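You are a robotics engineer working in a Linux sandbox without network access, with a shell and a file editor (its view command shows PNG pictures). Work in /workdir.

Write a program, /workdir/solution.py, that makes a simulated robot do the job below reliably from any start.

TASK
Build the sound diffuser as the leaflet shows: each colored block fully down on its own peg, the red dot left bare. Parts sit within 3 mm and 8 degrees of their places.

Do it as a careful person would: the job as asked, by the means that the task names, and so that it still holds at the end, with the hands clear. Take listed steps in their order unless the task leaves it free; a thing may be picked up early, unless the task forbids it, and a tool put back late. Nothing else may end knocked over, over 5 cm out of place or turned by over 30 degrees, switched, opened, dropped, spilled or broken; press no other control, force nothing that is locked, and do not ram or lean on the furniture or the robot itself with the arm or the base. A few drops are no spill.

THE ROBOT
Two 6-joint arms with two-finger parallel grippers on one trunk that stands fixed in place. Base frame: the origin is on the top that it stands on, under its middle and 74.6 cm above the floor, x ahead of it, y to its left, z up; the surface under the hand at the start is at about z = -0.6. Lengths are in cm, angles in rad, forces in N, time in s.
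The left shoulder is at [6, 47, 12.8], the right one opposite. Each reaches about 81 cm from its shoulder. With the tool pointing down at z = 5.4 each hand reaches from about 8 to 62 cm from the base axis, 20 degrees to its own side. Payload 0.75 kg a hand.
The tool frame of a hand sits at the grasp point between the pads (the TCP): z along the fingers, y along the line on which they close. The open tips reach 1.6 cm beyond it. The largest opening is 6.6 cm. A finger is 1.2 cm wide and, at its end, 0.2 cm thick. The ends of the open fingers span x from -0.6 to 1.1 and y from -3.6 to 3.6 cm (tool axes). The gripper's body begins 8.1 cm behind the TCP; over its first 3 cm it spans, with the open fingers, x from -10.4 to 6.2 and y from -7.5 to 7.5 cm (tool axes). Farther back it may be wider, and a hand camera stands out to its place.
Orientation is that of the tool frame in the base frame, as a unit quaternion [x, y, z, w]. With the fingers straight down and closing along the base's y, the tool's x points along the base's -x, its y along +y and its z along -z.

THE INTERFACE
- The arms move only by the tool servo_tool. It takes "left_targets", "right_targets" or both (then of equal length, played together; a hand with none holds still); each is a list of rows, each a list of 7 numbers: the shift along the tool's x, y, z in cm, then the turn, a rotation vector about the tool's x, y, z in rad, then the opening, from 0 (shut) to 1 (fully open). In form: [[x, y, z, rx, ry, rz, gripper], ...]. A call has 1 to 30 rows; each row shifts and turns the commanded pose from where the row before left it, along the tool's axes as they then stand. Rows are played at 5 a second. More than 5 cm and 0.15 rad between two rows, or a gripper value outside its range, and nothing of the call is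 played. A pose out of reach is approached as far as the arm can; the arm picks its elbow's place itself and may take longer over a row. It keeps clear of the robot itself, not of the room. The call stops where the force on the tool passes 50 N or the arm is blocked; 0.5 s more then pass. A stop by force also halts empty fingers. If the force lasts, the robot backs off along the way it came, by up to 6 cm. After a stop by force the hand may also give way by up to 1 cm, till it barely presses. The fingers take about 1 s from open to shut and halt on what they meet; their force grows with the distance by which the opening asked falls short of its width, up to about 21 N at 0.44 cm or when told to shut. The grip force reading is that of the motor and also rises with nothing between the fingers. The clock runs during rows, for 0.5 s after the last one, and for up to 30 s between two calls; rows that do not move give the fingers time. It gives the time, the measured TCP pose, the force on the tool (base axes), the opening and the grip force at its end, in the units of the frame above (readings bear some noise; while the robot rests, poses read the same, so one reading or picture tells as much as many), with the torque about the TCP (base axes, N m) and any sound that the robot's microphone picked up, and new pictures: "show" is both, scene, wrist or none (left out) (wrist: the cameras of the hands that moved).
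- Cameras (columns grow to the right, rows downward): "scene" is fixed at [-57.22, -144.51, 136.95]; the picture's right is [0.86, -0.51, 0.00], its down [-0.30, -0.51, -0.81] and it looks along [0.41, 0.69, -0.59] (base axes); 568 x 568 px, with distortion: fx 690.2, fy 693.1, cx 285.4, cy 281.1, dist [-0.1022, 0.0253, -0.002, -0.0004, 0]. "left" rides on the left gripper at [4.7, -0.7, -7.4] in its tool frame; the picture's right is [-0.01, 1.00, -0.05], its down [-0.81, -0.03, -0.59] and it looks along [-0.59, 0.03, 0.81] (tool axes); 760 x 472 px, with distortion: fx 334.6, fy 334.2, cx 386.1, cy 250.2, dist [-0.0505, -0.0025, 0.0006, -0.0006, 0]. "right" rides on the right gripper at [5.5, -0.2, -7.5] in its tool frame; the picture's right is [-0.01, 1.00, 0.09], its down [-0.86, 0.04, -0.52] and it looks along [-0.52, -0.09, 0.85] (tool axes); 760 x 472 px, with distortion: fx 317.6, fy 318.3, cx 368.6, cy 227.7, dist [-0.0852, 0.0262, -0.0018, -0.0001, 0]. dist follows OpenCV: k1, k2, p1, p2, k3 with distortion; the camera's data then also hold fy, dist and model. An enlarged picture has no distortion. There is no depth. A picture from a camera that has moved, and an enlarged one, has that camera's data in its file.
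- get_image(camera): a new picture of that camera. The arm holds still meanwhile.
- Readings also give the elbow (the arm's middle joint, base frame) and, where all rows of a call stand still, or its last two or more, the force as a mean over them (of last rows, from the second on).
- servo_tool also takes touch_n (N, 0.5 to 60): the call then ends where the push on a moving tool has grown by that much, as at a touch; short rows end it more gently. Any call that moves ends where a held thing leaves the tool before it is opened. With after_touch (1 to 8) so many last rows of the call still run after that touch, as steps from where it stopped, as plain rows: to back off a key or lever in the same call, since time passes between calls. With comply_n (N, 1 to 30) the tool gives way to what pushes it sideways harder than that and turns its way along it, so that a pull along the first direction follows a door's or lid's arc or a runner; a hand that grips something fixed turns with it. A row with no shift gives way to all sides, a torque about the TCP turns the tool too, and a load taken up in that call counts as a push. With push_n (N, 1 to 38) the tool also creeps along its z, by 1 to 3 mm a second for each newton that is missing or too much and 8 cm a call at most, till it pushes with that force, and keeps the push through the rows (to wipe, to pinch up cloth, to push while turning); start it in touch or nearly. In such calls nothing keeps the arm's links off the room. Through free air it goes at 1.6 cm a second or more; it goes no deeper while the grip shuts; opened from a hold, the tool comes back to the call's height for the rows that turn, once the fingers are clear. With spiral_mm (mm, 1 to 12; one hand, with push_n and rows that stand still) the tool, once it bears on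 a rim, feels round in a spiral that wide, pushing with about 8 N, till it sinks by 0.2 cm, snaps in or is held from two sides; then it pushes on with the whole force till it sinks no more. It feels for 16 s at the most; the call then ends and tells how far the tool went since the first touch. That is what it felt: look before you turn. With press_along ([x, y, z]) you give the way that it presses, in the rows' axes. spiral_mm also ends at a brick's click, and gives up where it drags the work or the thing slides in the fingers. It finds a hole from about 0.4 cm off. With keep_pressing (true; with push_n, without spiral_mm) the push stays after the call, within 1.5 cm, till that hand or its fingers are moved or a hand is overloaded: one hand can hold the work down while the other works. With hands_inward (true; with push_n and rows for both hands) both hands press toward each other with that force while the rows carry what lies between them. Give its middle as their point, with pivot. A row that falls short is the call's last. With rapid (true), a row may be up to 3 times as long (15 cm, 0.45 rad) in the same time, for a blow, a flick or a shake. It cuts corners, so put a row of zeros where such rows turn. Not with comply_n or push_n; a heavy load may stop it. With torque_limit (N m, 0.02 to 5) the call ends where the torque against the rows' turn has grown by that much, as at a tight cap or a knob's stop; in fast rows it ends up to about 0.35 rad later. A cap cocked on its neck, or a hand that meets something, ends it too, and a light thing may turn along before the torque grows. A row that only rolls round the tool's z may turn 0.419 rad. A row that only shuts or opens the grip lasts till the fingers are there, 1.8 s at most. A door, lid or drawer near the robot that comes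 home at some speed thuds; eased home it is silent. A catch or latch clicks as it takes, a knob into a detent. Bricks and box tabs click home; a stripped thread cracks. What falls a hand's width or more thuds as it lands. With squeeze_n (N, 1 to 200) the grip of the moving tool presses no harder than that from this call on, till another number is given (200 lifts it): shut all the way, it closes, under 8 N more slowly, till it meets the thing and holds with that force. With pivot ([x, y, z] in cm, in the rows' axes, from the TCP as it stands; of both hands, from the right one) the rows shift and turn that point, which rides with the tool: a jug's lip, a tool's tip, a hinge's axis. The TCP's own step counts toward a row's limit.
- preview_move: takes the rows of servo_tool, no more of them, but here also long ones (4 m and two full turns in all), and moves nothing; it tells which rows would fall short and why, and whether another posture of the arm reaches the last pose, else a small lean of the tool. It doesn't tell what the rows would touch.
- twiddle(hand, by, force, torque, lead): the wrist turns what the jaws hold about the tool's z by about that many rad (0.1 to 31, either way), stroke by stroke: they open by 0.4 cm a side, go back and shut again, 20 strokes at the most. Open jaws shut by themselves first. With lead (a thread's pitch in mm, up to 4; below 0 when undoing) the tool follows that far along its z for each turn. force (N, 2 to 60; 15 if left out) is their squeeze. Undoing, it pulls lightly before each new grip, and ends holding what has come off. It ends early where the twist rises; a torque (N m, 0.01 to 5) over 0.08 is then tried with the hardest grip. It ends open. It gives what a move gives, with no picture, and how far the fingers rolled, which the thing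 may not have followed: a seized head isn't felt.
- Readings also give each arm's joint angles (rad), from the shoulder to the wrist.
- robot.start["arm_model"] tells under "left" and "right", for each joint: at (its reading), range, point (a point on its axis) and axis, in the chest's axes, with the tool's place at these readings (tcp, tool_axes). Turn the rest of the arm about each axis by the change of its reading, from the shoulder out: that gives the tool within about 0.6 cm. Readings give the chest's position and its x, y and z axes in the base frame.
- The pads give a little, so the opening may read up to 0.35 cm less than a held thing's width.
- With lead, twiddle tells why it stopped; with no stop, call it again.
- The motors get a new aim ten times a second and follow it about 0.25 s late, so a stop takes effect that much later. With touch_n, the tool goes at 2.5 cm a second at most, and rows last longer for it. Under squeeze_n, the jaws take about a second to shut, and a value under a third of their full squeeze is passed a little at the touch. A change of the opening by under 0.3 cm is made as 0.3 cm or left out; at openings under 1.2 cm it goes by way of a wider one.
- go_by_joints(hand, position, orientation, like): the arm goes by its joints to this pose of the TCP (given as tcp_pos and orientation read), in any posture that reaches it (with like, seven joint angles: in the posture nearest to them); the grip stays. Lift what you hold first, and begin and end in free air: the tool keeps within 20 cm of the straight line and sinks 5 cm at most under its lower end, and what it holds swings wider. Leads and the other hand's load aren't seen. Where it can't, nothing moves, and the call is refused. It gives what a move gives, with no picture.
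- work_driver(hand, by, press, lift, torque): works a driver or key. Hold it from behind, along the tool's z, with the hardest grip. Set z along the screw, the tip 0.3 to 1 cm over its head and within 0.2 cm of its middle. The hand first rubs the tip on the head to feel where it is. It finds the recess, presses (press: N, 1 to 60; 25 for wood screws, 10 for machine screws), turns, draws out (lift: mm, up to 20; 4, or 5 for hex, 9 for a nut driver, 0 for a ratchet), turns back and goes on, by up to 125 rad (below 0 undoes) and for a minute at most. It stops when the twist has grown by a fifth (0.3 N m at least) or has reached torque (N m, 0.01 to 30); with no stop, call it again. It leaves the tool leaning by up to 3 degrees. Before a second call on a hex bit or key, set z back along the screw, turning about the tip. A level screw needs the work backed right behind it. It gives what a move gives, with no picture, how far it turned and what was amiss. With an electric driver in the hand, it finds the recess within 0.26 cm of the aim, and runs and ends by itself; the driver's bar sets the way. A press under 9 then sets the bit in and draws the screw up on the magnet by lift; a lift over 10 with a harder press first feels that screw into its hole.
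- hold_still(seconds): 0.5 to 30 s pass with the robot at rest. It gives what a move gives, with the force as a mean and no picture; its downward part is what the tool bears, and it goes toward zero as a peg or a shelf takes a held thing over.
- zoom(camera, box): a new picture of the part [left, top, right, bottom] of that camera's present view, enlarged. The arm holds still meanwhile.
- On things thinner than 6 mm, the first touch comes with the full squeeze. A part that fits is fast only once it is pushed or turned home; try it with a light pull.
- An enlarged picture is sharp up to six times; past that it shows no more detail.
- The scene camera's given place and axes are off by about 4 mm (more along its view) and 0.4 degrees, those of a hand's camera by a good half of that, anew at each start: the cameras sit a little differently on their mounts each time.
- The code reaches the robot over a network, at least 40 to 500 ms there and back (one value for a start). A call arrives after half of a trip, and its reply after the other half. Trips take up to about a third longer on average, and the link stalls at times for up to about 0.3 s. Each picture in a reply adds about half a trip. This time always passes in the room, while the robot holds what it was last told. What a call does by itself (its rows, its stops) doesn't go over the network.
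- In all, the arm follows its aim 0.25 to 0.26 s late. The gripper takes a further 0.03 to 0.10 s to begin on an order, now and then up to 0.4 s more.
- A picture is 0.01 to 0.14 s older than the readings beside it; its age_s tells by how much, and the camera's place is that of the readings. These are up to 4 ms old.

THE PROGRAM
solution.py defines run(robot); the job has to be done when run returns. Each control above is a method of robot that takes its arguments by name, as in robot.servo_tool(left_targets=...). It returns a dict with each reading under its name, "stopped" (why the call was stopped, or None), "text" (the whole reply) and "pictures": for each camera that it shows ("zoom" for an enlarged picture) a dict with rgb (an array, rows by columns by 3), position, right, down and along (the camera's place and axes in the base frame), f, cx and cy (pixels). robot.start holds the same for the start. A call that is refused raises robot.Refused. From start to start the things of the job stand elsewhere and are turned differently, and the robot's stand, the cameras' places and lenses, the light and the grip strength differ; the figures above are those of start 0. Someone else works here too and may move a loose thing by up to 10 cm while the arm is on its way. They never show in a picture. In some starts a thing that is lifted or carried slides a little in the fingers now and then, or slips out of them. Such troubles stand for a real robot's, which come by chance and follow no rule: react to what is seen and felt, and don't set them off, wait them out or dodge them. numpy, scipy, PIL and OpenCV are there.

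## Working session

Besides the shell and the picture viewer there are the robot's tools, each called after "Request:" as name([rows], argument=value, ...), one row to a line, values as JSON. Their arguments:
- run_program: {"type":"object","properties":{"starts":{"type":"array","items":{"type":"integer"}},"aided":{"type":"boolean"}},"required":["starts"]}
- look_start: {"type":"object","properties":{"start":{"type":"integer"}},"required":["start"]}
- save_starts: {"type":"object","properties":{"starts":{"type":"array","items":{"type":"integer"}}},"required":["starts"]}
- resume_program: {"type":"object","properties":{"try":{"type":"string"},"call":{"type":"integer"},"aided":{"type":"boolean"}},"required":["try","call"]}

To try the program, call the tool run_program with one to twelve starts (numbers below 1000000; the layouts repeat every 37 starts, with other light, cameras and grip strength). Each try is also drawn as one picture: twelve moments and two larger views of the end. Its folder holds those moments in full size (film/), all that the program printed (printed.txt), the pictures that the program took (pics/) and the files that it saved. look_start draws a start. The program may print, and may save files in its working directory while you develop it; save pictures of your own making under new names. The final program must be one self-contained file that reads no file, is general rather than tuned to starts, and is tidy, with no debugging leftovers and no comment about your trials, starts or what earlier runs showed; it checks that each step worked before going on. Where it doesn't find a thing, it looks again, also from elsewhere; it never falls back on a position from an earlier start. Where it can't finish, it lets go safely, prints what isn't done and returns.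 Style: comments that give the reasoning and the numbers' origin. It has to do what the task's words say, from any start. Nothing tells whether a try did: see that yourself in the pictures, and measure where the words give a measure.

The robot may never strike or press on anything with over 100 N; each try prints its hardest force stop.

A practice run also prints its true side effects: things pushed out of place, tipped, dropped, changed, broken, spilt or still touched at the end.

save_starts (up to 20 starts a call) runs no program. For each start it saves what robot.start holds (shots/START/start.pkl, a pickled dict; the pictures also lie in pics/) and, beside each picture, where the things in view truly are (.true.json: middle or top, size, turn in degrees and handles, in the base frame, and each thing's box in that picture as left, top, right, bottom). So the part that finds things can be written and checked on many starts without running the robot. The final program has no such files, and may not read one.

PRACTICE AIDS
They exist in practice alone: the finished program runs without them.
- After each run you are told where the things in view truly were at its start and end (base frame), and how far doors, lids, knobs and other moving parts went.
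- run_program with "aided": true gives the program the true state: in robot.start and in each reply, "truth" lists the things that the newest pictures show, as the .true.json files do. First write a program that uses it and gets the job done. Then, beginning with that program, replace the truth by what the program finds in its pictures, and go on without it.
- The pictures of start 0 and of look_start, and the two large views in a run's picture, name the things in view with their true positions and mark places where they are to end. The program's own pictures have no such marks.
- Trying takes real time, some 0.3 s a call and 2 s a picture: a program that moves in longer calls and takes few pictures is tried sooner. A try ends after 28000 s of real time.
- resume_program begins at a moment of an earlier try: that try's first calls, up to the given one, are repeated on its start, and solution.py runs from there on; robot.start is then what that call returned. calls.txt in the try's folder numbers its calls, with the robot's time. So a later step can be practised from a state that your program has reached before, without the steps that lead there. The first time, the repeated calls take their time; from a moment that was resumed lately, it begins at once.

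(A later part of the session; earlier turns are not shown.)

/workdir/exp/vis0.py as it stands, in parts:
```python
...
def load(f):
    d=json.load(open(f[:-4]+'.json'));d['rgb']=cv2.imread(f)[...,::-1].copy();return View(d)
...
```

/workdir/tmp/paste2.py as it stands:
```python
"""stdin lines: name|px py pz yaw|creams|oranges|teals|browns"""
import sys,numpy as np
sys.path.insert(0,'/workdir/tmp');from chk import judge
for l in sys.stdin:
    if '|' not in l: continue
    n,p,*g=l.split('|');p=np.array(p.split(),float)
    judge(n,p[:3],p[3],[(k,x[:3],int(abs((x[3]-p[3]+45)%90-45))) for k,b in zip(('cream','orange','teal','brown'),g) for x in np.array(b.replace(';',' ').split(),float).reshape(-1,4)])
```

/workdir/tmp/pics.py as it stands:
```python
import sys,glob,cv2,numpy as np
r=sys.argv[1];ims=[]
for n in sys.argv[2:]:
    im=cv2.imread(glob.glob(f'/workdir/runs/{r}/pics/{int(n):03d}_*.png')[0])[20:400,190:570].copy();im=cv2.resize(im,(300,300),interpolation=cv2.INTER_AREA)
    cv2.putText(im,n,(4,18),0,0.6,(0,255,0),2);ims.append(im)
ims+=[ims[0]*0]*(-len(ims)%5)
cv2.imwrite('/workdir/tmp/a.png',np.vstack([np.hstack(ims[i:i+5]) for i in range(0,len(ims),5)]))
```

View /workdir/tmp/a.png

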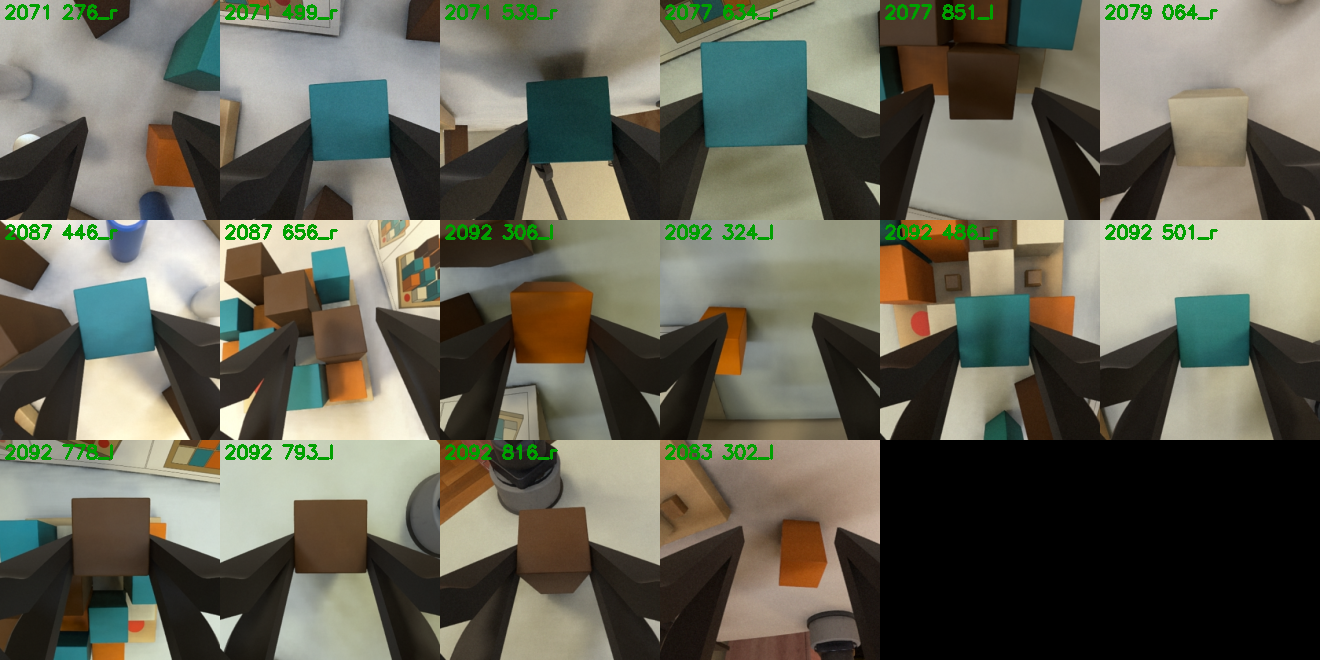

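Request:
run_program(starts=[2072,2074,2076,2078,2080,2082,2094,2096,2097,2098,2100,2101])

```text
start 2072: the program ran to its end; ended at 1035 s after 545 calls; force stops 0; side effects: none; picture: runs/038_start2072/film.png
truly, at the start (base frame, cm): diffuser panel middle [28.8, 12.6, 1.1], turned -94.0 degrees; cream block middle [19.9, 28.8, 1.2], turned -176.0 degrees; cream block middle [11.6, -16.9, 1.2], turned 76.0 degrees; cream block middle [20.1, -1.4, 1.2], turned -49.0 degrees; cream block middle [8.4, 24.0, 1.2], turned 35.0 degrees; orange block middle [25.4, -12.4, 2.4], turned 157.0 degrees; orange block middle [37.1, -16.8, 2.4], turned -110.0 degrees; orange block middle [30.7, -7.2, 2.4], turned 96.0 degrees; orange block middle [28.1, 39.8, 2.4], turned 71.0 degrees; teal block middle [44.2, 11.9, 3.7], turned -168.0 degrees; teal block middle [50.4, -18.1, 3.7], turned -102.0 degrees; teal block middle [43.8, 27.9, 3.7], turned -64.0 degrees; teal block middle [46.1, 35.0, 3.7], turned -62.0 degrees; brown block middle [47.7, 19.8, 4.9], turned -7.0 degrees; brown block middle [37.0, -6.9, 4.9], turned -150.0 degrees; brown block middle [43.3, -2.4, 4.9], turned -108.0 degrees
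truly, at the end (base frame, cm): diffuser panel middle [28.0, 11.8, 1.1], turned -96.0 degrees; cream block middle [22.1, 18.9, 3.3], turned -95.0 degrees; cream block middle [25.2, 5.6, 3.3], turned 174.0 degrees; cream block middle [34.6, 13.4, 3.3], turned 174.0 degrees; cream block middle [29.9, 9.5, 3.3], turned 174.0 degrees; orange block middle [30.7, 18.1, 4.5], turned 85.0 degrees; orange block middle [33.8, 4.8, 4.6], turned 85.0 degrees; orange block middle [21.3, 10.4, 4.6], turned 174.0 degrees; orange block middle [26.0, 14.2, 4.5], turned -96.0 degrees; teal block middle [21.7, 14.6, 5.8], turned -96.0 degrees; teal block middle [29.5, 5.1, 5.8], turned -95.0 degrees; teal block middle [25.6, 9.9, 5.8], turned -95.0 degrees; teal block middle [35.0, 17.7, 5.8], turned -6.0 degrees; brown block middle [26.4, 18.5, 7.1], turned 175.0 degrees; brown block middle [30.3, 13.8, 7.1], turned -94.0 degrees; brown block middle [34.2, 9.1, 7.1], turned -94.0 degrees
The diffuser is built.

start 2074: the program ran to its end; ended at 1153 s after 718 calls; force stops 0; side effects: none; picture: runs/038_start2074/film.png
truly, at the start (base frame, cm): diffuser panel middle [32.7, 6.5, 1.0], turned -160.0 degrees; cream block middle [20.1, 23.5, 1.1], turned 66.0 degrees; cream block middle [13.7, -18.5, 1.1], turned 137.0 degrees; cream block middle [17.2, -6.5, 1.1], turned 57.0 degrees; cream block middle [8.5, 25.5, 1.1], turned 105.0 degrees; orange block middle [9.1, 16.0, 2.3], turned -105.0 degrees; orange block middle [26.1, -22.2, 2.3], turned 8.0 degrees; orange block middle [47.0, -10.6, 2.3], turned -72.0 degrees; orange block middle [29.0, 38.9, 2.3], turned -136.0 degrees; teal block middle [30.4, -12.6, 3.5], turned -74.0 degrees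; teal block middle [40.8, -15.3, 3.5], turned -67.0 degrees; teal block middle [48.1, -17.3, 3.5], turned -66.0 degrees; teal block middle [39.1, 38.9, 3.5], turned -31.0 degrees; brown block middle [39.4, 26.6, 4.7], turned 148.0 degrees; brown block middle [36.7, -9.9, 4.7], turned 31.0 degrees; brown block middle [30.0, 26.1, 4.7], turned -85.0 degrees
truly, at the end (base frame, cm): diffuser panel middle [32.7, 6.5, 1.0], turned -160.0 degrees; cream block middle [26.1, 6.3, 3.2], turned -70.0 degrees; cream block middle [36.8, 1.3, 3.1], turned -70.0 degrees; cream block middle [31.5, 3.8, 3.2], turned 20.0 degrees; cream block middle [36.5, 14.5, 3.1], turned 20.0 degrees; orange block middle [34.0, 9.2, 4.4], turned 110.0 degrees; orange block middle [28.7, 11.7, 4.4], turned 110.0 degrees; orange block middle [28.9, -1.5, 4.4], turned -160.0 degrees; orange block middle [39.4, 6.6, 4.4], turned -160.0 degrees; teal block middle [32.6, 13.1, 5.6], turned -71.0 degrees; teal block middle [27.5, 2.4, 5.6], turned 110.0 degrees; teal block middle [40.7, 2.6, 5.6], turned 19.0 degrees; teal block middle [30.1, 7.7, 5.6], turned 20.0 degrees; brown block middle [37.9, 10.6, 6.8], turned 20.0 degrees; brown block middle [32.9, -0.2, 6.8], turned -161.0 degrees; brown block middle [35.4, 5.2, 6.8], turned -160.0 degrees
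Looking again: the cream block is not where it was
The diffuser is built.

start 2076: the program ran to its end; ended at 1459 s after 851 calls; force stops 0; side effects: none; picture: runs/038_start2076/film.png
truly, at the start (base frame, cm): diffuser panel middle [36.0, 7.6, 0.9], turned -80.0 degrees; cream block middle [13.7, 10.7, 1.0], turned -139.0 degrees; cream block middle [30.9, -21.1, 1.0], turned 170.0 degrees; cream block middle [23.5, -7.7, 1.0], turned -61.0 degrees; cream block middle [16.8, 26.2, 1.0], turned -8.0 degrees; orange block middle [43.1, 31.6, 2.2], turned -37.0 degrees; orange block middle [36.8, -24.4, 2.2], turned 79.0 degrees; orange block middle [32.7, -10.9, 2.2], turned -84.0 degrees; orange block middle [17.8, 33.1, 2.2], turned 153.0 degrees; teal block middle [41.1, -9.1, 3.5], turned -122.0 degrees; teal block middle [38.4, -16.9, 3.5], turned -84.0 degrees; teal block middle [27.7, 23.1, 3.5], turned -87.0 degrees; teal block middle [36.5, 31.6, 3.5], turned -108.0 degrees; brown block middle [36.9, 22.2, 4.7], turned -94.0 degrees; brown block middle [56.7, -22.9, 4.7], turned 14.0 degrees; brown block middle [45.9, -20.2, 4.7], turned -132.0 degrees
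truly, at the end (base frame, cm): diffuser panel middle [36.0, 7.6, 0.9], turned -80.0 degrees; cream block middle [38.5, 5.9, 3.1], turned 10.0 degrees; cream block middle [35.1, 0.8, 3.1], turned -79.0 degrees; cream block middle [28.5, 12.8, 3.1], turned -80.0 degrees; cream block middle [42.0, 10.9, 3.1], turned -80.0 degrees; orange block middle [37.0, 14.3, 4.3], turned -170.0 degrees; orange block middle [30.1, 4.3, 4.3], turned -80.0 degrees; orange block middle [33.5, 9.4, 4.4], turned -80.0 degrees; orange block middle [43.6, 2.4, 4.3], turned 100.0 degrees; teal block middle [34.3, 5.1, 5.6], turned -170.0 degrees; teal block middle [39.3, 1.6, 5.6], turned -80.0 degrees; teal block middle [41.2, 15.1, 5.6], turned 100.0 degrees; teal block middle [29.2, 8.6, 5.6], turned 100.0 degrees; brown block middle [37.8, 10.1, 6.8], turned -80.0 degrees; brown block middle [42.8, 6.6, 6.9], turned 10.0 degrees; brown block middle [32.7, 13.6, 6.8], turned 10.0 degrees
Looking again: stopped in row 5 (left hand): the held thing left the tool; the commanded pose is now the measured one
Looking again: stopped in row 6 (left hand): the held thing left the tool; the commanded pose is now the measured one
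Looking again: stopped in row 4 (left hand): the held thing left the tool; the commanded pose is now the measured one
The diffuser is built.

start 2078: the program ran to its end; ended at 1240 s after 767 calls; force stops 0; side effects: none; picture: runs/038_start2078/film.png
truly, at the start (base frame, cm): diffuser panel middle [33.2, 5.1, 0.8], turned -76.0 degrees; cream block middle [13.7, 4.3, 0.9], turned -172.0 degrees; cream block middle [6.4, -27.1, 0.9], turned 157.0 degrees; cream block middle [22.8, -12.5, 0.9], turned 62.0 degrees; cream block middle [0.6, 13.4, 0.9], turned 111.0 degrees; orange block middle [22.3, 17.9, 2.1], turned -81.0 degrees; orange block middle [19.8, -26.3, 2.1], turned 112.0 degrees; orange block middle [42.2, -8.1, 2.1], turned -85.0 degrees; orange block middle [31.1, 23.3, 2.1], turned -80.0 degrees; teal block middle [52.3, -25.9, 3.3], turned 161.0 degrees; teal block middle [33.8, -16.7, 3.3], turned -68.0 degrees; teal block middle [46.4, -16.7, 3.3], turned -75.0 degrees; teal block middle [15.4, 27.9, 3.3], turned 96.0 degrees; brown block middle [36.8, 25.2, 4.5], turned -89.0 degrees; brown block middle [32.3, 32.3, 4.5], turned -171.0 degrees; brown block middle [34.5, -10.0, 4.5], turned 76.0 degrees
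truly, at the end (base frame, cm): diffuser panel middle [33.2, 5.1, 0.8], turned -76.0 degrees; cream block middle [25.6, 9.7, 2.9], turned -166.0 degrees; cream block middle [38.8, 8.7, 2.9], turned -76.0 degrees; cream block middle [32.7, -1.5, 2.9], turned -76.0 degrees; cream block middle [35.8, 3.6, 2.9], turned 104.0 degrees; orange block middle [27.7, 1.6, 4.1], turned -76.0 degrees; orange block middle [33.7, 11.7, 4.2], turned 105.0 degrees; orange block middle [40.8, 0.6, 4.1], turned -76.0 degrees; orange block middle [30.7, 6.7, 4.1], turned -76.0 degrees; teal block middle [36.6, -0.5, 5.4], turned -166.0 degrees; teal block middle [31.7, 2.6, 5.4], turned 104.0 degrees; teal block middle [26.6, 5.6, 5.3], turned 14.0 degrees; teal block middle [37.8, 12.7, 5.3], turned 14.0 degrees; brown block middle [29.7, 10.7, 6.5], turned -166.0 degrees; brown block middle [34.8, 7.7, 6.5], turned -167.0 degrees; brown block middle [39.8, 4.7, 6.6], turned 104.0 degrees
The diffuser is built.

start 2080: the program ran to its end; ended at 1460 s after 897 calls; force stops 0; side effects: none; picture: runs/038_start2080/film.png
truly, at the start (base frame, cm): diffuser panel middle [42.8, 4.8, 0.9], turned -104.0 degrees; cream block middle [22.2, 13.4, 1.0], turned 65.0 degrees; cream block middle [22.2, -15.4, 1.0], turned 88.0 degrees; cream block middle [16.7, -10.3, 1.0], turned -104.0 degrees; cream block middle [28.6, 21.3, 1.0], turned -118.0 degrees; orange block middle [46.5, -21.2, 2.3], turned -73.0 degrees; orange block middle [28.5, -25.7, 2.3], turned 109.0 degrees; orange block middle [34.1, -16.2, 2.3], turned -2.0 degrees; orange block middle [53.3, 32.1, 2.3], turned 143.0 degrees; teal block middle [47.7, -12.4, 3.6], turned -63.0 degrees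; teal block middle [37.1, 24.3, 3.6], turned 173.0 degrees; teal block middle [41.2, -9.9, 3.6], turned -102.0 degrees; teal block middle [53.9, -26.8, 3.6], turned 155.0 degrees; brown block middle [41.2, 31.6, 5.0], turned -136.0 degrees; brown block middle [31.1, 31.8, 5.0], turned -2.0 degrees; brown block middle [48.9, 20.5, 5.0], turned -164.0 degrees
truly, at the end (base frame, cm): diffuser panel middle [42.8, 4.7, 0.9], turned -104.0 degrees; cream block middle [37.7, 13.0, 3.2], turned -14.0 degrees; cream block middle [39.0, -1.4, 3.3], turned 76.0 degrees; cream block middle [44.5, 1.9, 3.3], turned -103.0 degrees; cream block middle [50.0, 5.3, 3.2], turned 166.0 degrees; orange block middle [35.6, 4.1, 4.5], turned 166.0 degrees; orange block middle [41.1, 7.4, 4.5], turned -104.0 degrees; orange block middle [47.8, -3.6, 4.5], turned -14.0 degrees; orange block middle [46.6, 10.8, 4.5], turned -104.0 degrees; teal block middle [40.1, 3.0, 5.9], turned -103.0 degrees; teal block middle [36.7, 8.5, 5.9], turned 167.0 degrees; teal block middle [51.0, 9.8, 5.9], turned -14.0 degrees; teal block middle [43.4, -2.5, 5.9], turned -14.0 degrees; brown block middle [42.2, 11.9, 7.2], turned 166.0 degrees; brown block middle [48.9, 0.9, 7.2], turned -104.0 degrees; brown block middle [45.5, 6.4, 7.2], turned 166.0 degrees
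Looking again: stopped in row 7 (left hand): the held thing left the tool; the commanded pose is now the measured one
The diffuser is built.

start 2082: the program ran to its end; ended at 1063 s after 650 calls; force stops 0; side effects: none; picture: runs/038_start2082/film.png
truly, at the start (base frame, cm): diffuser panel middle [27.7, 5.7, 1.2], turned -90.0 degrees; cream block middle [13.2, 18.3, 1.3], turned -46.0 degrees; cream block middle [12.2, -20.7, 1.3], turned 12.0 degrees; cream block middle [13.1, -8.2, 1.3], turned -91.0 degrees; cream block middle [10.7, 33.4, 1.3], turned 21.0 degrees; orange block middle [22.3, 22.0, 2.5], turned -95.0 degrees; orange block middle [25.0, -11.5, 2.5], turned -116.0 degrees; orange block middle [32.4, 25.8, 2.5], turned -14.0 degrees; orange block middle [40.2, 38.2, 2.5], turned 157.0 degrees; teal block middle [36.3, -23.8, 3.8], turned -82.0 degrees; teal block middle [18.0, -18.5, 3.8], turned -7.0 degrees; teal block middle [41.7, -5.5, 3.8], turned 44.0 degrees; teal block middle [39.6, 24.7, 3.8], turned 114.0 degrees; brown block middle [28.2, 34.2, 5.1], turned 148.0 degrees; brown block middle [49.2, -25.8, 5.1], turned -92.0 degrees; brown block middle [41.2, -12.6, 5.1], turned -123.0 degrees
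truly, at the end (base frame, cm): diffuser panel middle [27.6, 5.6, 1.2], turned -90.0 degrees; cream block middle [21.1, 12.1, 3.4], turned -180.0 degrees; cream block middle [25.5, -1.0, 3.4], turned -180.0 degrees; cream block middle [29.8, 3.4, 3.4], turned 90.0 degrees; cream block middle [34.1, 7.8, 3.4], turned -180.0 degrees; orange block middle [34.2, -0.9, 4.7], turned -180.0 degrees; orange block middle [25.5, 7.7, 4.7], turned 90.0 degrees; orange block middle [29.8, 12.1, 4.7], turned 91.0 degrees; orange block middle [21.2, 3.3, 4.7], turned 90.0 degrees; teal block middle [25.5, 3.3, 5.9], turned 0.0 degrees; teal block middle [29.8, -0.9, 5.9], turned -90.0 degrees; teal block middle [21.1, 7.7, 5.9], turned 90.0 degrees; teal block middle [34.1, 12.1, 5.9], turned -180.0 degrees; brown block middle [25.5, 12.0, 7.2], turned 90.0 degrees; brown block middle [34.2, 3.4, 7.2], turned 0.0 degrees; brown block middle [29.8, 7.6, 7.2], turned -179.0 degrees
The diffuser is built.

start 2094: the program ran to its end; ended at 1009 s after 633 calls; force stops 0; side effects: none; picture: runs/038_start2094/film.png
truly, at the start (base frame, cm): diffuser panel middle [38.6, 9.1, 1.1], turned -93.0 degrees; cream block middle [10.0, 20.5, 1.3], turned 19.0 degrees; cream block middle [20.7, -11.2, 1.3], turned 82.0 degrees; cream block middle [19.6, 9.8, 1.3], turned -50.0 degrees; cream block middle [24.7, 39.1, 1.3], turned 126.0 degrees; orange block middle [43.1, -17.0, 2.6], turned -107.0 degrees; orange block middle [35.2, -14.2, 2.6], turned 14.0 degrees; orange block middle [34.0, -7.5, 2.6], turned 124.0 degrees; orange block middle [32.2, 36.7, 2.6], turned -94.0 degrees; teal block middle [47.1, -10.1, 3.9], turned -19.0 degrees; teal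 block middle [32.9, 27.8, 3.9], turned -111.0 degrees; teal block middle [41.7, -6.8, 3.9], turned -104.0 degrees; teal block middle [43.0, 35.0, 3.9], turned 33.0 degrees; brown block middle [48.1, 28.4, 5.3], turned 174.0 degrees; brown block middle [54.5, -15.3, 5.3], turned 106.0 degrees; brown block middle [41.4, 26.3, 5.3], turned 14.0 degrees
truly, at the end (base frame, cm): diffuser panel middle [38.6, 9.1, 1.1], turned -93.0 degrees; cream block middle [32.0, 16.3, 3.5], turned -3.0 degrees; cream block middle [35.9, 2.2, 3.5], turned 177.0 degrees; cream block middle [40.8, 6.7, 3.5], turned 177.0 degrees; cream block middle [45.6, 11.0, 3.5], turned -93.0 degrees; orange block middle [45.1, 1.8, 4.9], turned -93.0 degrees; orange block middle [31.5, 7.1, 4.9], turned 177.0 degrees; orange block middle [36.4, 11.5, 4.9], turned -3.0 degrees; orange block middle [41.3, 15.9, 4.9], turned -3.0 degrees; teal block middle [36.2, 6.9, 6.2], turned 88.0 degrees; teal block middle [45.8, 15.6, 6.2], turned 87.0 degrees; teal block middle [40.5, 2.1, 6.2], turned -92.0 degrees; teal block middle [31.8, 11.7, 6.2], turned -3.0 degrees; brown block middle [41.0, 11.3, 7.5], turned -3.0 degrees; brown block middle [45.4, 6.4, 7.5], turned 87.0 degrees; brown block middle [36.6, 16.1, 7.6], turned 87.0 degrees
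The diffuser is built.

start 2096: the program ran to its end; ended at 1255 s after 798 calls; force stops 1, the hardest at 50 N; side effects: none; picture: runs/038_start2096/film.png
truly, at the start (base frame, cm): diffuser panel middle [37.0, 3.8, 1.3], turned -92.0 degrees; cream block middle [11.8, 11.9, 1.4], turned -54.0 degrees; cream block middle [17.7, -27.9, 1.4], turned -56.0 degrees; cream block middle [4.7, -8.4, 1.4], turned -101.0 degrees; cream block middle [15.5, 21.2, 1.4], turned -166.0 degrees; orange block middle [40.3, -11.5, 2.7], turned -94.0 degrees; orange block middle [27.5, -22.7, 2.7], turned -92.0 degrees; orange block middle [48.4, -23.1, 2.7], turned -100.0 degrees; orange block middle [31.9, 28.4, 2.7], turned 111.0 degrees; teal block middle [39.8, 21.0, 3.9], turned 13.0 degrees; teal block middle [21.5, -12.0, 3.9], turned -56.0 degrees; teal block middle [30.9, 20.1, 3.9], turned -115.0 degrees; teal block middle [40.1, 31.0, 3.9], turned 131.0 degrees; brown block middle [47.9, 19.9, 5.2], turned -122.0 degrees; brown block middle [38.6, -23.1, 5.2], turned -168.0 degrees; brown block middle [48.0, -13.4, 5.2], turned -11.0 degrees
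truly, at the end (base frame, cm): diffuser panel middle [36.9, 3.7, 1.3], turned -93.0 degrees; cream block middle [30.7, 10.5, 3.6], turned -93.0 degrees; cream block middle [34.4, -2.7, 3.6], turned -3.0 degrees; cream block middle [43.5, 5.6, 3.6], turned -3.0 degrees; cream block middle [39.0, 1.5, 3.5], turned 87.0 degrees; orange block middle [43.1, -3.1, 4.8], turned -92.0 degrees; orange block middle [34.8, 5.9, 4.8], turned 87.0 degrees; orange block middle [30.3, 1.8, 4.8], turned 87.0 degrees; orange block middle [39.4, 10.2, 4.8], turned -3.0 degrees; teal block middle [30.5, 6.2, 6.1], turned -93.0 degrees; teal block middle [34.6, 1.6, 6.1], turned 178.0 degrees; teal block middle [38.9, -2.9, 6.1], turned 178.0 degrees; teal block middle [43.7, 10.0, 6.1], turned -3.0 degrees; brown block middle [39.2, 5.9, 7.4], turned -92.0 degrees; brown block middle [43.3, 1.2, 7.3], turned -93.0 degrees; brown block middle [35.1, 10.3, 7.3], turned 88.0 degrees
Looking again: the arm was held up
Looking again: stopped in row 7 (left hand): the held thing left the tool; the commanded pose is now the measured one
The diffuser is built.

start 2097: the program ran to its end; ended at 1611 s after 833 calls; force stops 0; side effects: none; picture: runs/038_start2097/film.png
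truly, at the start (base frame, cm): diffuser panel middle [31.3, 8.5, 1.4], turned -94.0 degrees; cream block middle [26.2, 27.1, 1.6], turned -66.0 degrees; cream block middle [29.1, -23.0, 1.6], turned 145.0 degrees; cream block middle [12.4, 3.2, 1.6], turned 84.0 degrees; cream block middle [16.2, 33.5, 1.6], turned 112.0 degrees; orange block middle [35.0, 26.9, 2.8], turned -114.0 degrees; orange block middle [39.9, -17.5, 2.8], turned 151.0 degrees; orange block middle [26.6, -10.9, 2.8], turned -96.0 degrees; orange block middle [48.0, -1.7, 2.8], turned 18.0 degrees; teal block middle [42.0, 24.9, 4.1], turned 112.0 degrees; teal block middle [47.2, -13.0, 4.1], turned -29.0 degrees; teal block middle [42.0, 33.6, 4.1], turned -175.0 degrees; teal block middle [49.9, 29.9, 4.1], turned -133.0 degrees; brown block middle [41.1, -24.2, 5.4], turned 4.0 degrees; brown block middle [51.7, -24.5, 5.4], turned 12.0 degrees; brown block middle [51.6, 22.2, 5.4], turned -97.0 degrees
truly, at the end (base frame, cm): diffuser panel middle [31.3, 8.4, 1.4], turned -94.0 degrees; cream block middle [38.2, 10.1, 3.7], turned 86.0 degrees; cream block middle [28.6, 1.9, 3.7], turned -94.0 degrees; cream block middle [33.4, 5.9, 3.8], turned -4.0 degrees; cream block middle [25.1, 15.6, 3.7], turned 86.0 degrees; orange block middle [29.3, 10.8, 5.0], turned -95.0 degrees; orange block middle [34.0, 14.9, 5.1], turned 86.0 degrees; orange block middle [24.5, 6.7, 5.0], turned -94.0 degrees; orange block middle [37.5, 1.2, 5.0], turned 86.0 degrees; teal block middle [28.9, 6.3, 6.4], turned 176.0 degrees; teal block middle [33.0, 1.4, 6.4], turned -4.0 degrees; teal block middle [38.5, 14.5, 6.4], turned -94.0 degrees; teal block middle [24.8, 11.1, 6.4], turned 86.0 degrees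; brown block middle [33.7, 10.4, 7.6], turned 176.0 degrees; brown block middle [37.8, 5.6, 7.7], turned -4.0 degrees; brown block middle [29.6, 15.1, 7.7], turned 85.0 degrees
The diffuser is built.

start 2098: the program ran to its end; ended at 1657 s after 871 calls; force stops 0; side effects: none; picture: runs/038_start2098/film.png
truly, at the start (base frame, cm): diffuser panel middle [39.7, 9.8, 1.2], turned -91.0 degrees; cream block middle [18.2, 25.3, 1.3], turned 15.0 degrees; cream block middle [17.2, -19.9, 1.3], turned -106.0 degrees; cream block middle [21.2, 9.0, 1.3], turned -2.0 degrees; cream block middle [23.8, 30.7, 1.3], turned -164.0 degrees; orange block middle [33.9, 25.7, 2.4], turned 70.0 degrees; orange block middle [27.6, -3.4, 2.4], turned -73.0 degrees; orange block middle [50.8, 33.4, 2.4], turned 99.0 degrees; orange block middle [46.4, 27.8, 2.4], turned 159.0 degrees; teal block middle [33.4, -8.0, 3.6], turned -79.0 degrees; teal block middle [38.7, -12.7, 3.6], turned 3.0 degrees; teal block middle [44.4, -16.8, 3.6], turned -70.0 degrees; teal block middle [26.4, 36.3, 3.6], turned 85.0 degrees; brown block middle [32.3, 32.2, 4.8], turned 98.0 degrees; brown block middle [41.9, -3.9, 4.8], turned -19.0 degrees; brown block middle [47.4, -5.1, 4.8], turned -103.0 degrees
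truly, at the end (base frame, cm): diffuser panel middle [40.5, 13.1, 1.2], turned -110.0 degrees; cream block middle [41.7, 10.5, 3.3], turned -110.0 degrees; cream block middle [36.6, 8.1, 3.2], turned 71.0 degrees; cream block middle [36.8, 20.8, 3.3], turned 70.0 degrees; cream block middle [46.9, 13.0, 3.3], turned 70.0 degrees; orange block middle [44.4, 18.1, 4.4], turned -20.0 degrees; orange block middle [44.2, 5.4, 4.4], turned -20.0 degrees; orange block middle [39.3, 15.7, 4.4], turned -20.0 degrees; orange block middle [34.1, 13.2, 4.4], turned -19.0 degrees; teal block middle [48.2, 16.8, 5.6], turned -19.0 degrees; teal block middle [40.4, 6.7, 5.6], turned 159.0 degrees; teal block middle [37.9, 11.9, 5.6], turned 71.0 degrees; teal block middle [35.5, 17.0, 5.6], turned -20.0 degrees; brown block middle [43.1, 14.3, 6.7], turned -19.0 degrees; brown block middle [45.5, 9.2, 6.7], turned 70.0 degrees; brown block middle [40.6, 19.5, 6.7], turned 161.0 degrees
Looking again: stopped in row 16 (left hand): the held thing left the tool; the commanded pose is now the measured one
The diffuser is built.

start 2100: the program ran to its end; ended at 1141 s after 644 calls; force stops 0; side effects: none; picture: runs/038_start2100/film.png
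truly, at the start (base frame, cm): diffuser panel middle [21.1, 13.9, 0.9], turned -93.0 degrees; cream block middle [19.4, 29.0, 1.0], turned -79.0 degrees; cream block middle [19.9, -10.9, 1.0], turned 90.0 degrees; cream block middle [12.8, -2.5, 1.0], turned 128.0 degrees; cream block middle [9.1, 33.1, 1.0], turned -104.0 degrees; orange block middle [28.9, 32.8, 2.2], turned -90.0 degrees; orange block middle [25.9, 38.4, 2.2], turned -63.0 degrees; orange block middle [40.4, 33.2, 2.2], turned -55.0 degrees; orange block middle [41.8, -10.0, 2.2], turned -156.0 degrees; teal block middle [34.8, 29.1, 3.4], turned -98.0 degrees; teal block middle [32.9, -9.3, 3.4], turned 13.0 degrees; teal block middle [42.4, 24.6, 3.4], turned 15.0 degrees; teal block middle [56.1, -8.4, 3.4], turned 69.0 degrees; brown block middle [36.4, 0.9, 4.6], turned -76.0 degrees; brown block middle [28.5, -14.3, 4.6], turned -18.0 degrees; brown block middle [33.9, -19.3, 4.6], turned -86.0 degrees
truly, at the end (base frame, cm): diffuser panel middle [21.1, 13.7, 0.9], turned -92.0 degrees; cream block middle [27.3, 15.5, 3.0], turned -2.0 degrees; cream block middle [18.8, 7.7, 3.0], turned -92.0 degrees; cream block middle [23.1, 11.6, 3.0], turned 177.0 degrees; cream block middle [15.2, 20.1, 3.0], turned -92.0 degrees; orange block middle [14.9, 11.9, 4.2], turned 178.0 degrees; orange block middle [23.4, 19.8, 4.2], turned 178.0 degrees; orange block middle [19.1, 15.8, 4.2], turned 88.0 degrees; orange block middle [27.0, 7.3, 4.2], turned 88.0 degrees; teal block middle [27.5, 19.6, 5.4], turned -2.0 degrees; teal block middle [22.9, 7.4, 5.4], turned -92.0 degrees; teal block middle [19.0, 11.7, 5.4], turned 88.0 degrees; teal block middle [15.0, 16.0, 5.4], turned 178.0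 degrees; brown block middle [23.2, 15.7, 6.6], turned -2.0 degrees; brown block middle [27.2, 11.4, 6.6], turned 177.0 degrees; brown block middle [19.3, 19.9, 6.6], turned -2.0 degrees
Looking again: the orange block is not where it was
The diffuser is built.

start 2101: the program ran to its end; ended at 1229 s after 622 calls; force stops 0; side effects: none; picture: runs/038_start2101/film.png
truly, at the start (base frame, cm): diffuser panel middle [38.7, 11.6, 1.1], turned 63.0 degrees; cream block middle [20.5, 23.9, 1.2], turned -126.0 degrees; cream block middle [24.4, -12.3, 1.2], turned 27.0 degrees; cream block middle [15.3, 1.8, 1.2], turned -9.0 degrees; cream block middle [14.5, 33.8, 1.2], turned -56.0 degrees; orange block middle [18.8, 15.5, 2.4], turned -78.0 degrees; orange block middle [30.6, -13.0, 2.4], turned -80.0 degrees; orange block middle [30.5, -6.5, 2.4], turned -100.0 degrees; orange block middle [35.7, 41.9, 2.4], turned 68.0 degrees; teal block middle [35.9, 33.7, 3.7], turned -170.0 degrees; teal block middle [37.2, -16.4, 3.7], turned -110.0 degrees; teal block middle [38.1, -9.4, 3.7], turned -88.0 degrees; teal block middle [46.4, 43.1, 3.7], turned -58.0 degrees; brown block middle [43.7, 33.0, 4.9], turned -51.0 degrees; brown block middle [46.0, -17.0, 4.9], turned 5.0 degrees; brown block middle [47.3, -8.3, 4.9], turned -102.0 degrees
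truly, at the end (base frame, cm): diffuser panel middle [38.6, 11.7, 1.1], turned 63.0 degrees; cream block middle [43.5, 16.5, 3.3], turned 63.0 degrees; cream block middle [31.8, 12.8, 3.3], turned 152.0 degrees; cream block middle [37.7, 14.7, 3.3], turned 63.0 degrees; cream block middle [41.4, 3.0, 3.3], turned 153.0 degrees; orange block middle [39.5, 8.8, 4.6], turned 153.0 degrees; orange block middle [35.8, 20.5, 4.5], turned 63.0 degrees; orange block middle [33.7, 7.0, 4.5], turned -28.0 degrees; orange block middle [45.4, 10.7, 4.5], turned -28.0 degrees; teal block middle [39.7, 18.5, 5.8], turned 153.0 degrees; teal block middle [29.7, 8.9, 5.9], turned 63.0 degrees; teal block middle [43.4, 6.8, 5.8], turned -27.0 degrees; teal block middle [41.5, 12.7, 5.8], turned -117.0 degrees; brown block middle [33.8, 16.7, 7.1], turned 63.0 degrees; brown block middle [35.6, 10.8, 7.1], turned 63.0 degrees; brown block middle [37.5, 5.0, 7.1], turned -117.0 degrees
The diffuser is built.
```

```bash
cd /workdir && python3 tmp/paste2.py <<'E'
2072|28.0 11.8 1.1 -96|22.1 18.9 3.3 -95;25.2 5.6 3.3 174;34.6 13.4 3.3 174;29.9 9.5 3.3 174|30.7 18.1 4.5 85;33.8 4.8 4.6 85;21.3 10.4 4.6 174;26.0 14.2 4.5 -96|21.7 14.6 5.8 -96;29.5 5.1 5.8 -95;25.6 9.9 5.8 -95;35.0 17.7 5.8 -6|26.4 18.5 7.1 175;30.3 13.8 7.1 -94;34.2 9.1 7.1 -94
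2074|32.7 6.5 1.0 -160|26.1 6.3 3.2 -70;36.8 1.3 3.1 -70;31.5 3.8 3.2 20;36.5 14.5 3.1 20|34.0 9.2 4.4 110;28.7 11.7 4.4 110;28.9 -1.5 4.4 -160;39.4 6.6 4.4 -160|32.6 13.1 5.6 -71;27.5 2.4 5.6 110;40.7 2.6 5.6 19;30.1 7.7 5.6 20|37.9 10.6 6.8 20;32.9 -0.2 6.8 -161;35.4 5.2 6.8 -160
2076|36.0 7.6 0.9 -80|38.5 5.9 3.1 10;35.1 0.8 3.1 -79;28.5 12.8 3.1 -80;42.0 10.9 3.1 -80|37.0 14.3 4.3 -170;30.1 4.3 4.3 -80;33.5 9.4 4.4 -80;43.6 2.4 4.3 100|34.3 5.1 5.6 -170;39.3 1.6 5.6 -80;41.2 15.1 5.6 100;29.2 8.6 5.6 100|37.8 10.1 6.8 -80;42.8 6.6 6.9 10;32.7 13.6 6.8 10
2078|33.2 5.1 0.8 -76|25.6 9.7 2.9 -166;38.8 8.7 2.9 -76;32.7 -1.5 2.9 -76;35.8 3.6 2.9 104|27.7 1.6 4.1 -76;33.7 11.7 4.2 105;40.8 0.6 4.1 -76;30.7 6.7 4.1 -76|36.6 -0.5 5.4 -166;31.7 2.6 5.4 104;26.6 5.6 5.3 14;37.8 12.7 5.3 14|29.7 10.7 6.5 -166;34.8 7.7 6.5 -167;39.8 4.7 6.6 104
2080|42.8 4.7 0.9 -104|37.7 13.0 3.2 -14;39.0 -1.4 3.3 76;44.5 1.9 3.3 -103;50.0 5.3 3.2 166|35.6 4.1 4.5 166;41.1 7.4 4.5 -104;47.8 -3.6 4.5 -14;46.6 10.8 4.5 -104|40.1 3.0 5.9 -103;36.7 8.5 5.9 167;51.0 9.8 5.9 -14;43.4 -2.5 5.9 -14|42.2 11.9 7.2 166;48.9 0.9 7.2 -104;45.5 6.4 7.2 166
2082|27.6 5.6 1.2 -90|21.1 12.1 3.4 -180;25.5 -1.0 3.4 -180;29.8 3.4 3.4 90;34.1 7.8 3.4 -180|34.2 -0.9 4.7 -180;25.5 7.7 4.7 90;29.8 12.1 4.7 91;21.2 3.3 4.7 90|25.5 3.3 5.9 0;29.8 -0.9 5.9 -90;21.1 7.7 5.9 90;34.1 12.1 5.9 -180|25.5 12.0 7.2 90;34.2 3.4 7.2 0;29.8 7.6 7.2 -179
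2094|38.6 9.1 1.1 -93|32.0 16.3 3.5 -3;35.9 2.2 3.5 177;40.8 6.7 3.5 177;45.6 11.0 3.5 -93|45.1 1.8 4.9 -93;31.5 7.1 4.9 177;36.4 11.5 4.9 -3;41.3 15.9 4.9 -3|36.2 6.9 6.2 88;45.8 15.6 6.2 87;40.5 2.1 6.2 -92;31.8 11.7 6.2 -3|41.0 11.3 7.5 -3;45.4 6.4 7.5 87;36.6 16.1 7.6 87
2096|36.9 3.7 1.3 -93|30.7 10.5 3.6 -93;34.4 -2.7 3.6 -3;43.5 5.6 3.6 -3;39.0 1.5 3.5 87|43.1 -3.1 4.8 -92;34.8 5.9 4.8 87;30.3 1.8 4.8 87;39.4 10.2 4.8 -3|30.5 6.2 6.1 -93;34.6 1.6 6.1 178;38.9 -2.9 6.1 178;43.7 10.0 6.1 -3|39.2 5.9 7.4 -92;43.3 1.2 7.3 -93;35.1 10.3 7.3 88
2097|31.3 8.4 1.4 -94|38.2 10.1 3.7 86;28.6 1.9 3.7 -94;33.4 5.9 3.8 -4;25.1 15.6 3.7 86|29.3 10.8 5.0 -95;34.0 14.9 5.1 86;24.5 6.7 5.0 -94;37.5 1.2 5.0 86|28.9 6.3 6.4 176;33.0 1.4 6.4 -4;38.5 14.5 6.4 -94;24.8 11.1 6.4 86|33.7 10.4 7.6 176;37.8 5.6 7.7 -4;29.6 15.1 7.7 85
2098|40.5 13.1 1.2 -110|41.7 10.5 3.3 -110;36.6 8.1 3.2 71;36.8 20.8 3.3 70;46.9 13.0 3.3 70|44.4 18.1 4.4 -20;44.2 5.4 4.4 -20;39.3 15.7 4.4 -20;34.1 13.2 4.4 -19|48.2 16.8 5.6 -19;40.4 6.7 5.6 159;37.9 11.9 5.6 71;35.5 17.0 5.6 -20|43.1 14.3 6.7 -19;45.5 9.2 6.7 70;40.6 19.5 6.7 161
2100|21.1 13.7 0.9 -92|27.3 15.5 3.0 -2;18.8 7.7 3.0 -92;23.1 11.6 3.0 177;15.2 20.1 3.0 -92|14.9 11.9 4.2 178;23.4 19.8 4.2 178;19.1 15.8 4.2 88;27.0 7.3 4.2 88|27.5 19.6 5.4 -2;22.9 7.4 5.4 -92;19.0 11.7 5.4 88;15.0 16.0 5.4 178|23.2 15.7 6.6 -2;27.2 11.4 6.6 177;19.3 19.9 6.6 -2
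2101|38.6 11.7 1.1 63|43.5 16.5 3.3 63;31.8 12.8 3.3 152;37.7 14.7 3.3 63;41.4 3.0 3.3 153|39.5 8.8 4.6 153;35.8 20.5 4.5 63;33.7 7.0 4.5 -28;45.4 10.7 4.5 -28|39.7 18.5 5.8 153;29.7 8.9 5.9 63;43.4 6.8 5.8 -27;41.5 12.7 5.8 -117|33.8 16.7 7.1 63;35.6 10.8 7.1 63;37.5 5.0 7.1 -117
E
ls runs/038_start2098/film
```

```text
2072 15 CBOTTOBCOTCB.CTO OK worst 0.13 orange[2 0] maxz 0.04 tilt [1, 2, 2] top3 [0.12 0.12 0.13]
2074 15 CBOTTOBCOTCB.CTO OK worst 0.11 teal[2 1] maxz 0.06 tilt [1, 1, 1] top3 [0.1  0.1  0.11]
2076 15 CBOTTOBCOTCB.CTO OK worst 0.10 orange[3 3] maxz 0.04 tilt [0, 0, 1] top3 [0.09 0.09 0.1 ]
2078 15 CBOTTOBCOTCB.CTO OK worst 0.15 teal[3 2] maxz 0.05 tilt [0, 1, 1] top3 [0.12 0.13 0.15]
2080 15 CBOTTOBCOTCB.CTO OK worst 0.09 cream[2 2] maxz 0.07 tilt [1, 1, 1] top3 [0.08 0.08 0.09]
2082 15 CBOTTOBCOTCB.CTO OK worst 0.18 brown[1 2] maxz 0.02 tilt [0, 1, 1] top3 [0.14 0.15 0.18]
2094 15 CBOTTOBCOTCB.CTO OK worst 0.12 teal[0 3] maxz 0.10 tilt [0, 1, 1] top3 [0.11 0.12 0.12]
2096 15 CBOTTOBCOTCB.CTO OK worst 0.15 brown[1 2] maxz 0.08 tilt [1, 1, 1] top3 [0.09 0.13 0.15]
2097 15 CBOTTOBCOTCB.CTO OK worst 0.20 brown[0 1] maxz 0.11 tilt [0, 1, 1] top3 [0.15 0.16 0.2 ]
2098 15 CBOTTOBCOTCB.CTO OK worst 0.08 brown[0 1] maxz 0.04 tilt [1, 1, 1] top3 [0.07 0.08 0.08]
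2100 15 CBOTTOBCOTCB.CTO OK worst 0.08 cream[3 1] maxz 0.01 tilt [0, 1, 1] top3 [0.05 0.06 0.08]
2101 15 CBOTTOBCOTCB.CTO OK worst 0.15 teal[0 3] maxz 0.06 tilt [1, 1, 1] top3 [0.11 0.11 0.15]
00_0s.png
01_45s.png
02_82s.png
03_181s.png
04_257s.png
05_398s.png
06_556s.png
07_810s.png
08_946s.png
09_1166s.png
10_1366s.png
11_1657s.png
```

View /workdir/runs/038_start2098/film.png

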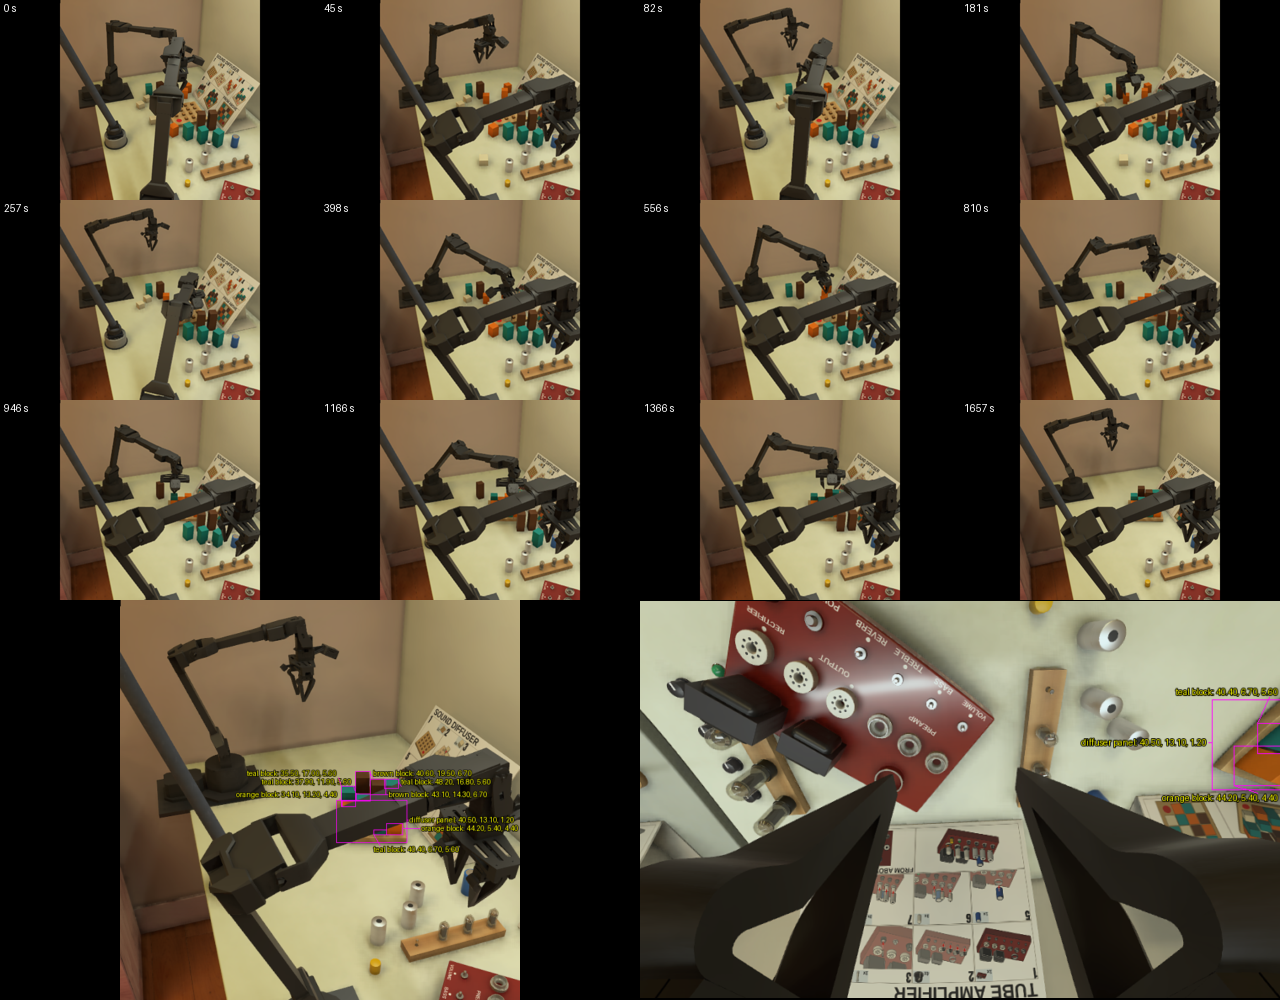

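```bash
cd /workdir && python3 - <<'P'
import glob,json,numpy as np
fs=sorted(glob.glob('runs/038_start2098/pics/*.json'),key=lambda f:int(f.split('/')[-1].split('_')[0]))[20:]
out=[]
for f in fs:
    j=json.load(open(f));p=np.array(j['position'])+10*np.array(j['along']);r=j['right']
    if abs(p[0]-40)<11 and abs(p[1]-11.5)<11.5 and p[2]<12:
        out.append('%s:%.0f'%(f.split('/')[-1][:5].replace('_',''),(np.degrees(np.arctan2(r[1],r[0]))+45)%90-45))
print(*out[:75])
P
```

```text
072l:-4 076l:-4 081l:-3 083l:-4 094l:-4 097l:-4 114l:-3 116l:-3 131r:-1 134r:-1 136r:-1 145r:-1 147r:-1 169l:-1 172l:-2 186l:-3 189l:-3 194l:-3 198l:-3 200l:-3 208l:-3 210l:-3 228l:-3 230l:-2 246l:-3 248l:-2 263l:-3 267l:-3 269l:-4 271l:-4 281l:-4 283l:-4 300l:-3 302l:-4 314l:-3 317l:-3 320l:-3 322l:-3 331l:-3 349l:-3 366l:-2 369l:-2 372l:-3 374l:-3 384l:-3 401l:-2 417l:-2 419l:-2 421l:-3 423l:-3 431l:-3 447l:-3 460l:-2 465l:-2 469l:-2 473l:-2 475l:-2 477l:-2 485l:-3 518l:-21 538l:-21 540l:-22 565l:-21 589l:-21 593l:-21 595l:-22 602l:-21 620l:-20 646r:-19 648r:-19 650r:-19 657r:-19 679l:-20 722l:-20 725l:-21
```

```bash
cd /workdir && N=$(ls runs/038_start2098/pics | grep png | sed 's/_.*//' | awk '$1+0>=473 && $1+0<=540{print $1+0}'); echo $N; python3 tmp/pics.py 038_start2098 $N; sed -n 477,520p runs/038_start2098/calls.txt | awk '{printf "%s:%s%s ", $1,$2,($4=="get_image"?"P":"")}'
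```

```text
473 475 477 485 491 495 497 518 522 524 529 532 534 536 538 540
477:897.9 478:898.2P 479:906.0 480:907.2 481:907.6P 482:910.1 483:910.5P 484:913.2 485:913.6P 486:916.3 487:916.6P 488:919.1 489:919.5P 490:921.0 491:922.2 492:923.4 493:924.9 494:926.4 495:928.4 496:928.8P 497:931.4 498:933.3 499:935.5 500:936.6 501:937.7 502:938.8 503:939.9 504:941.0 505:942.1 506:943.2 507:944.4 508:945.5 509:946.6 510:948.2 511:950.1 512:952.2 513:952.5P 514:960.3 515:964.1 516:965.6 517:966.0P 518:968.5 519:968.9P 520:971.4 
```

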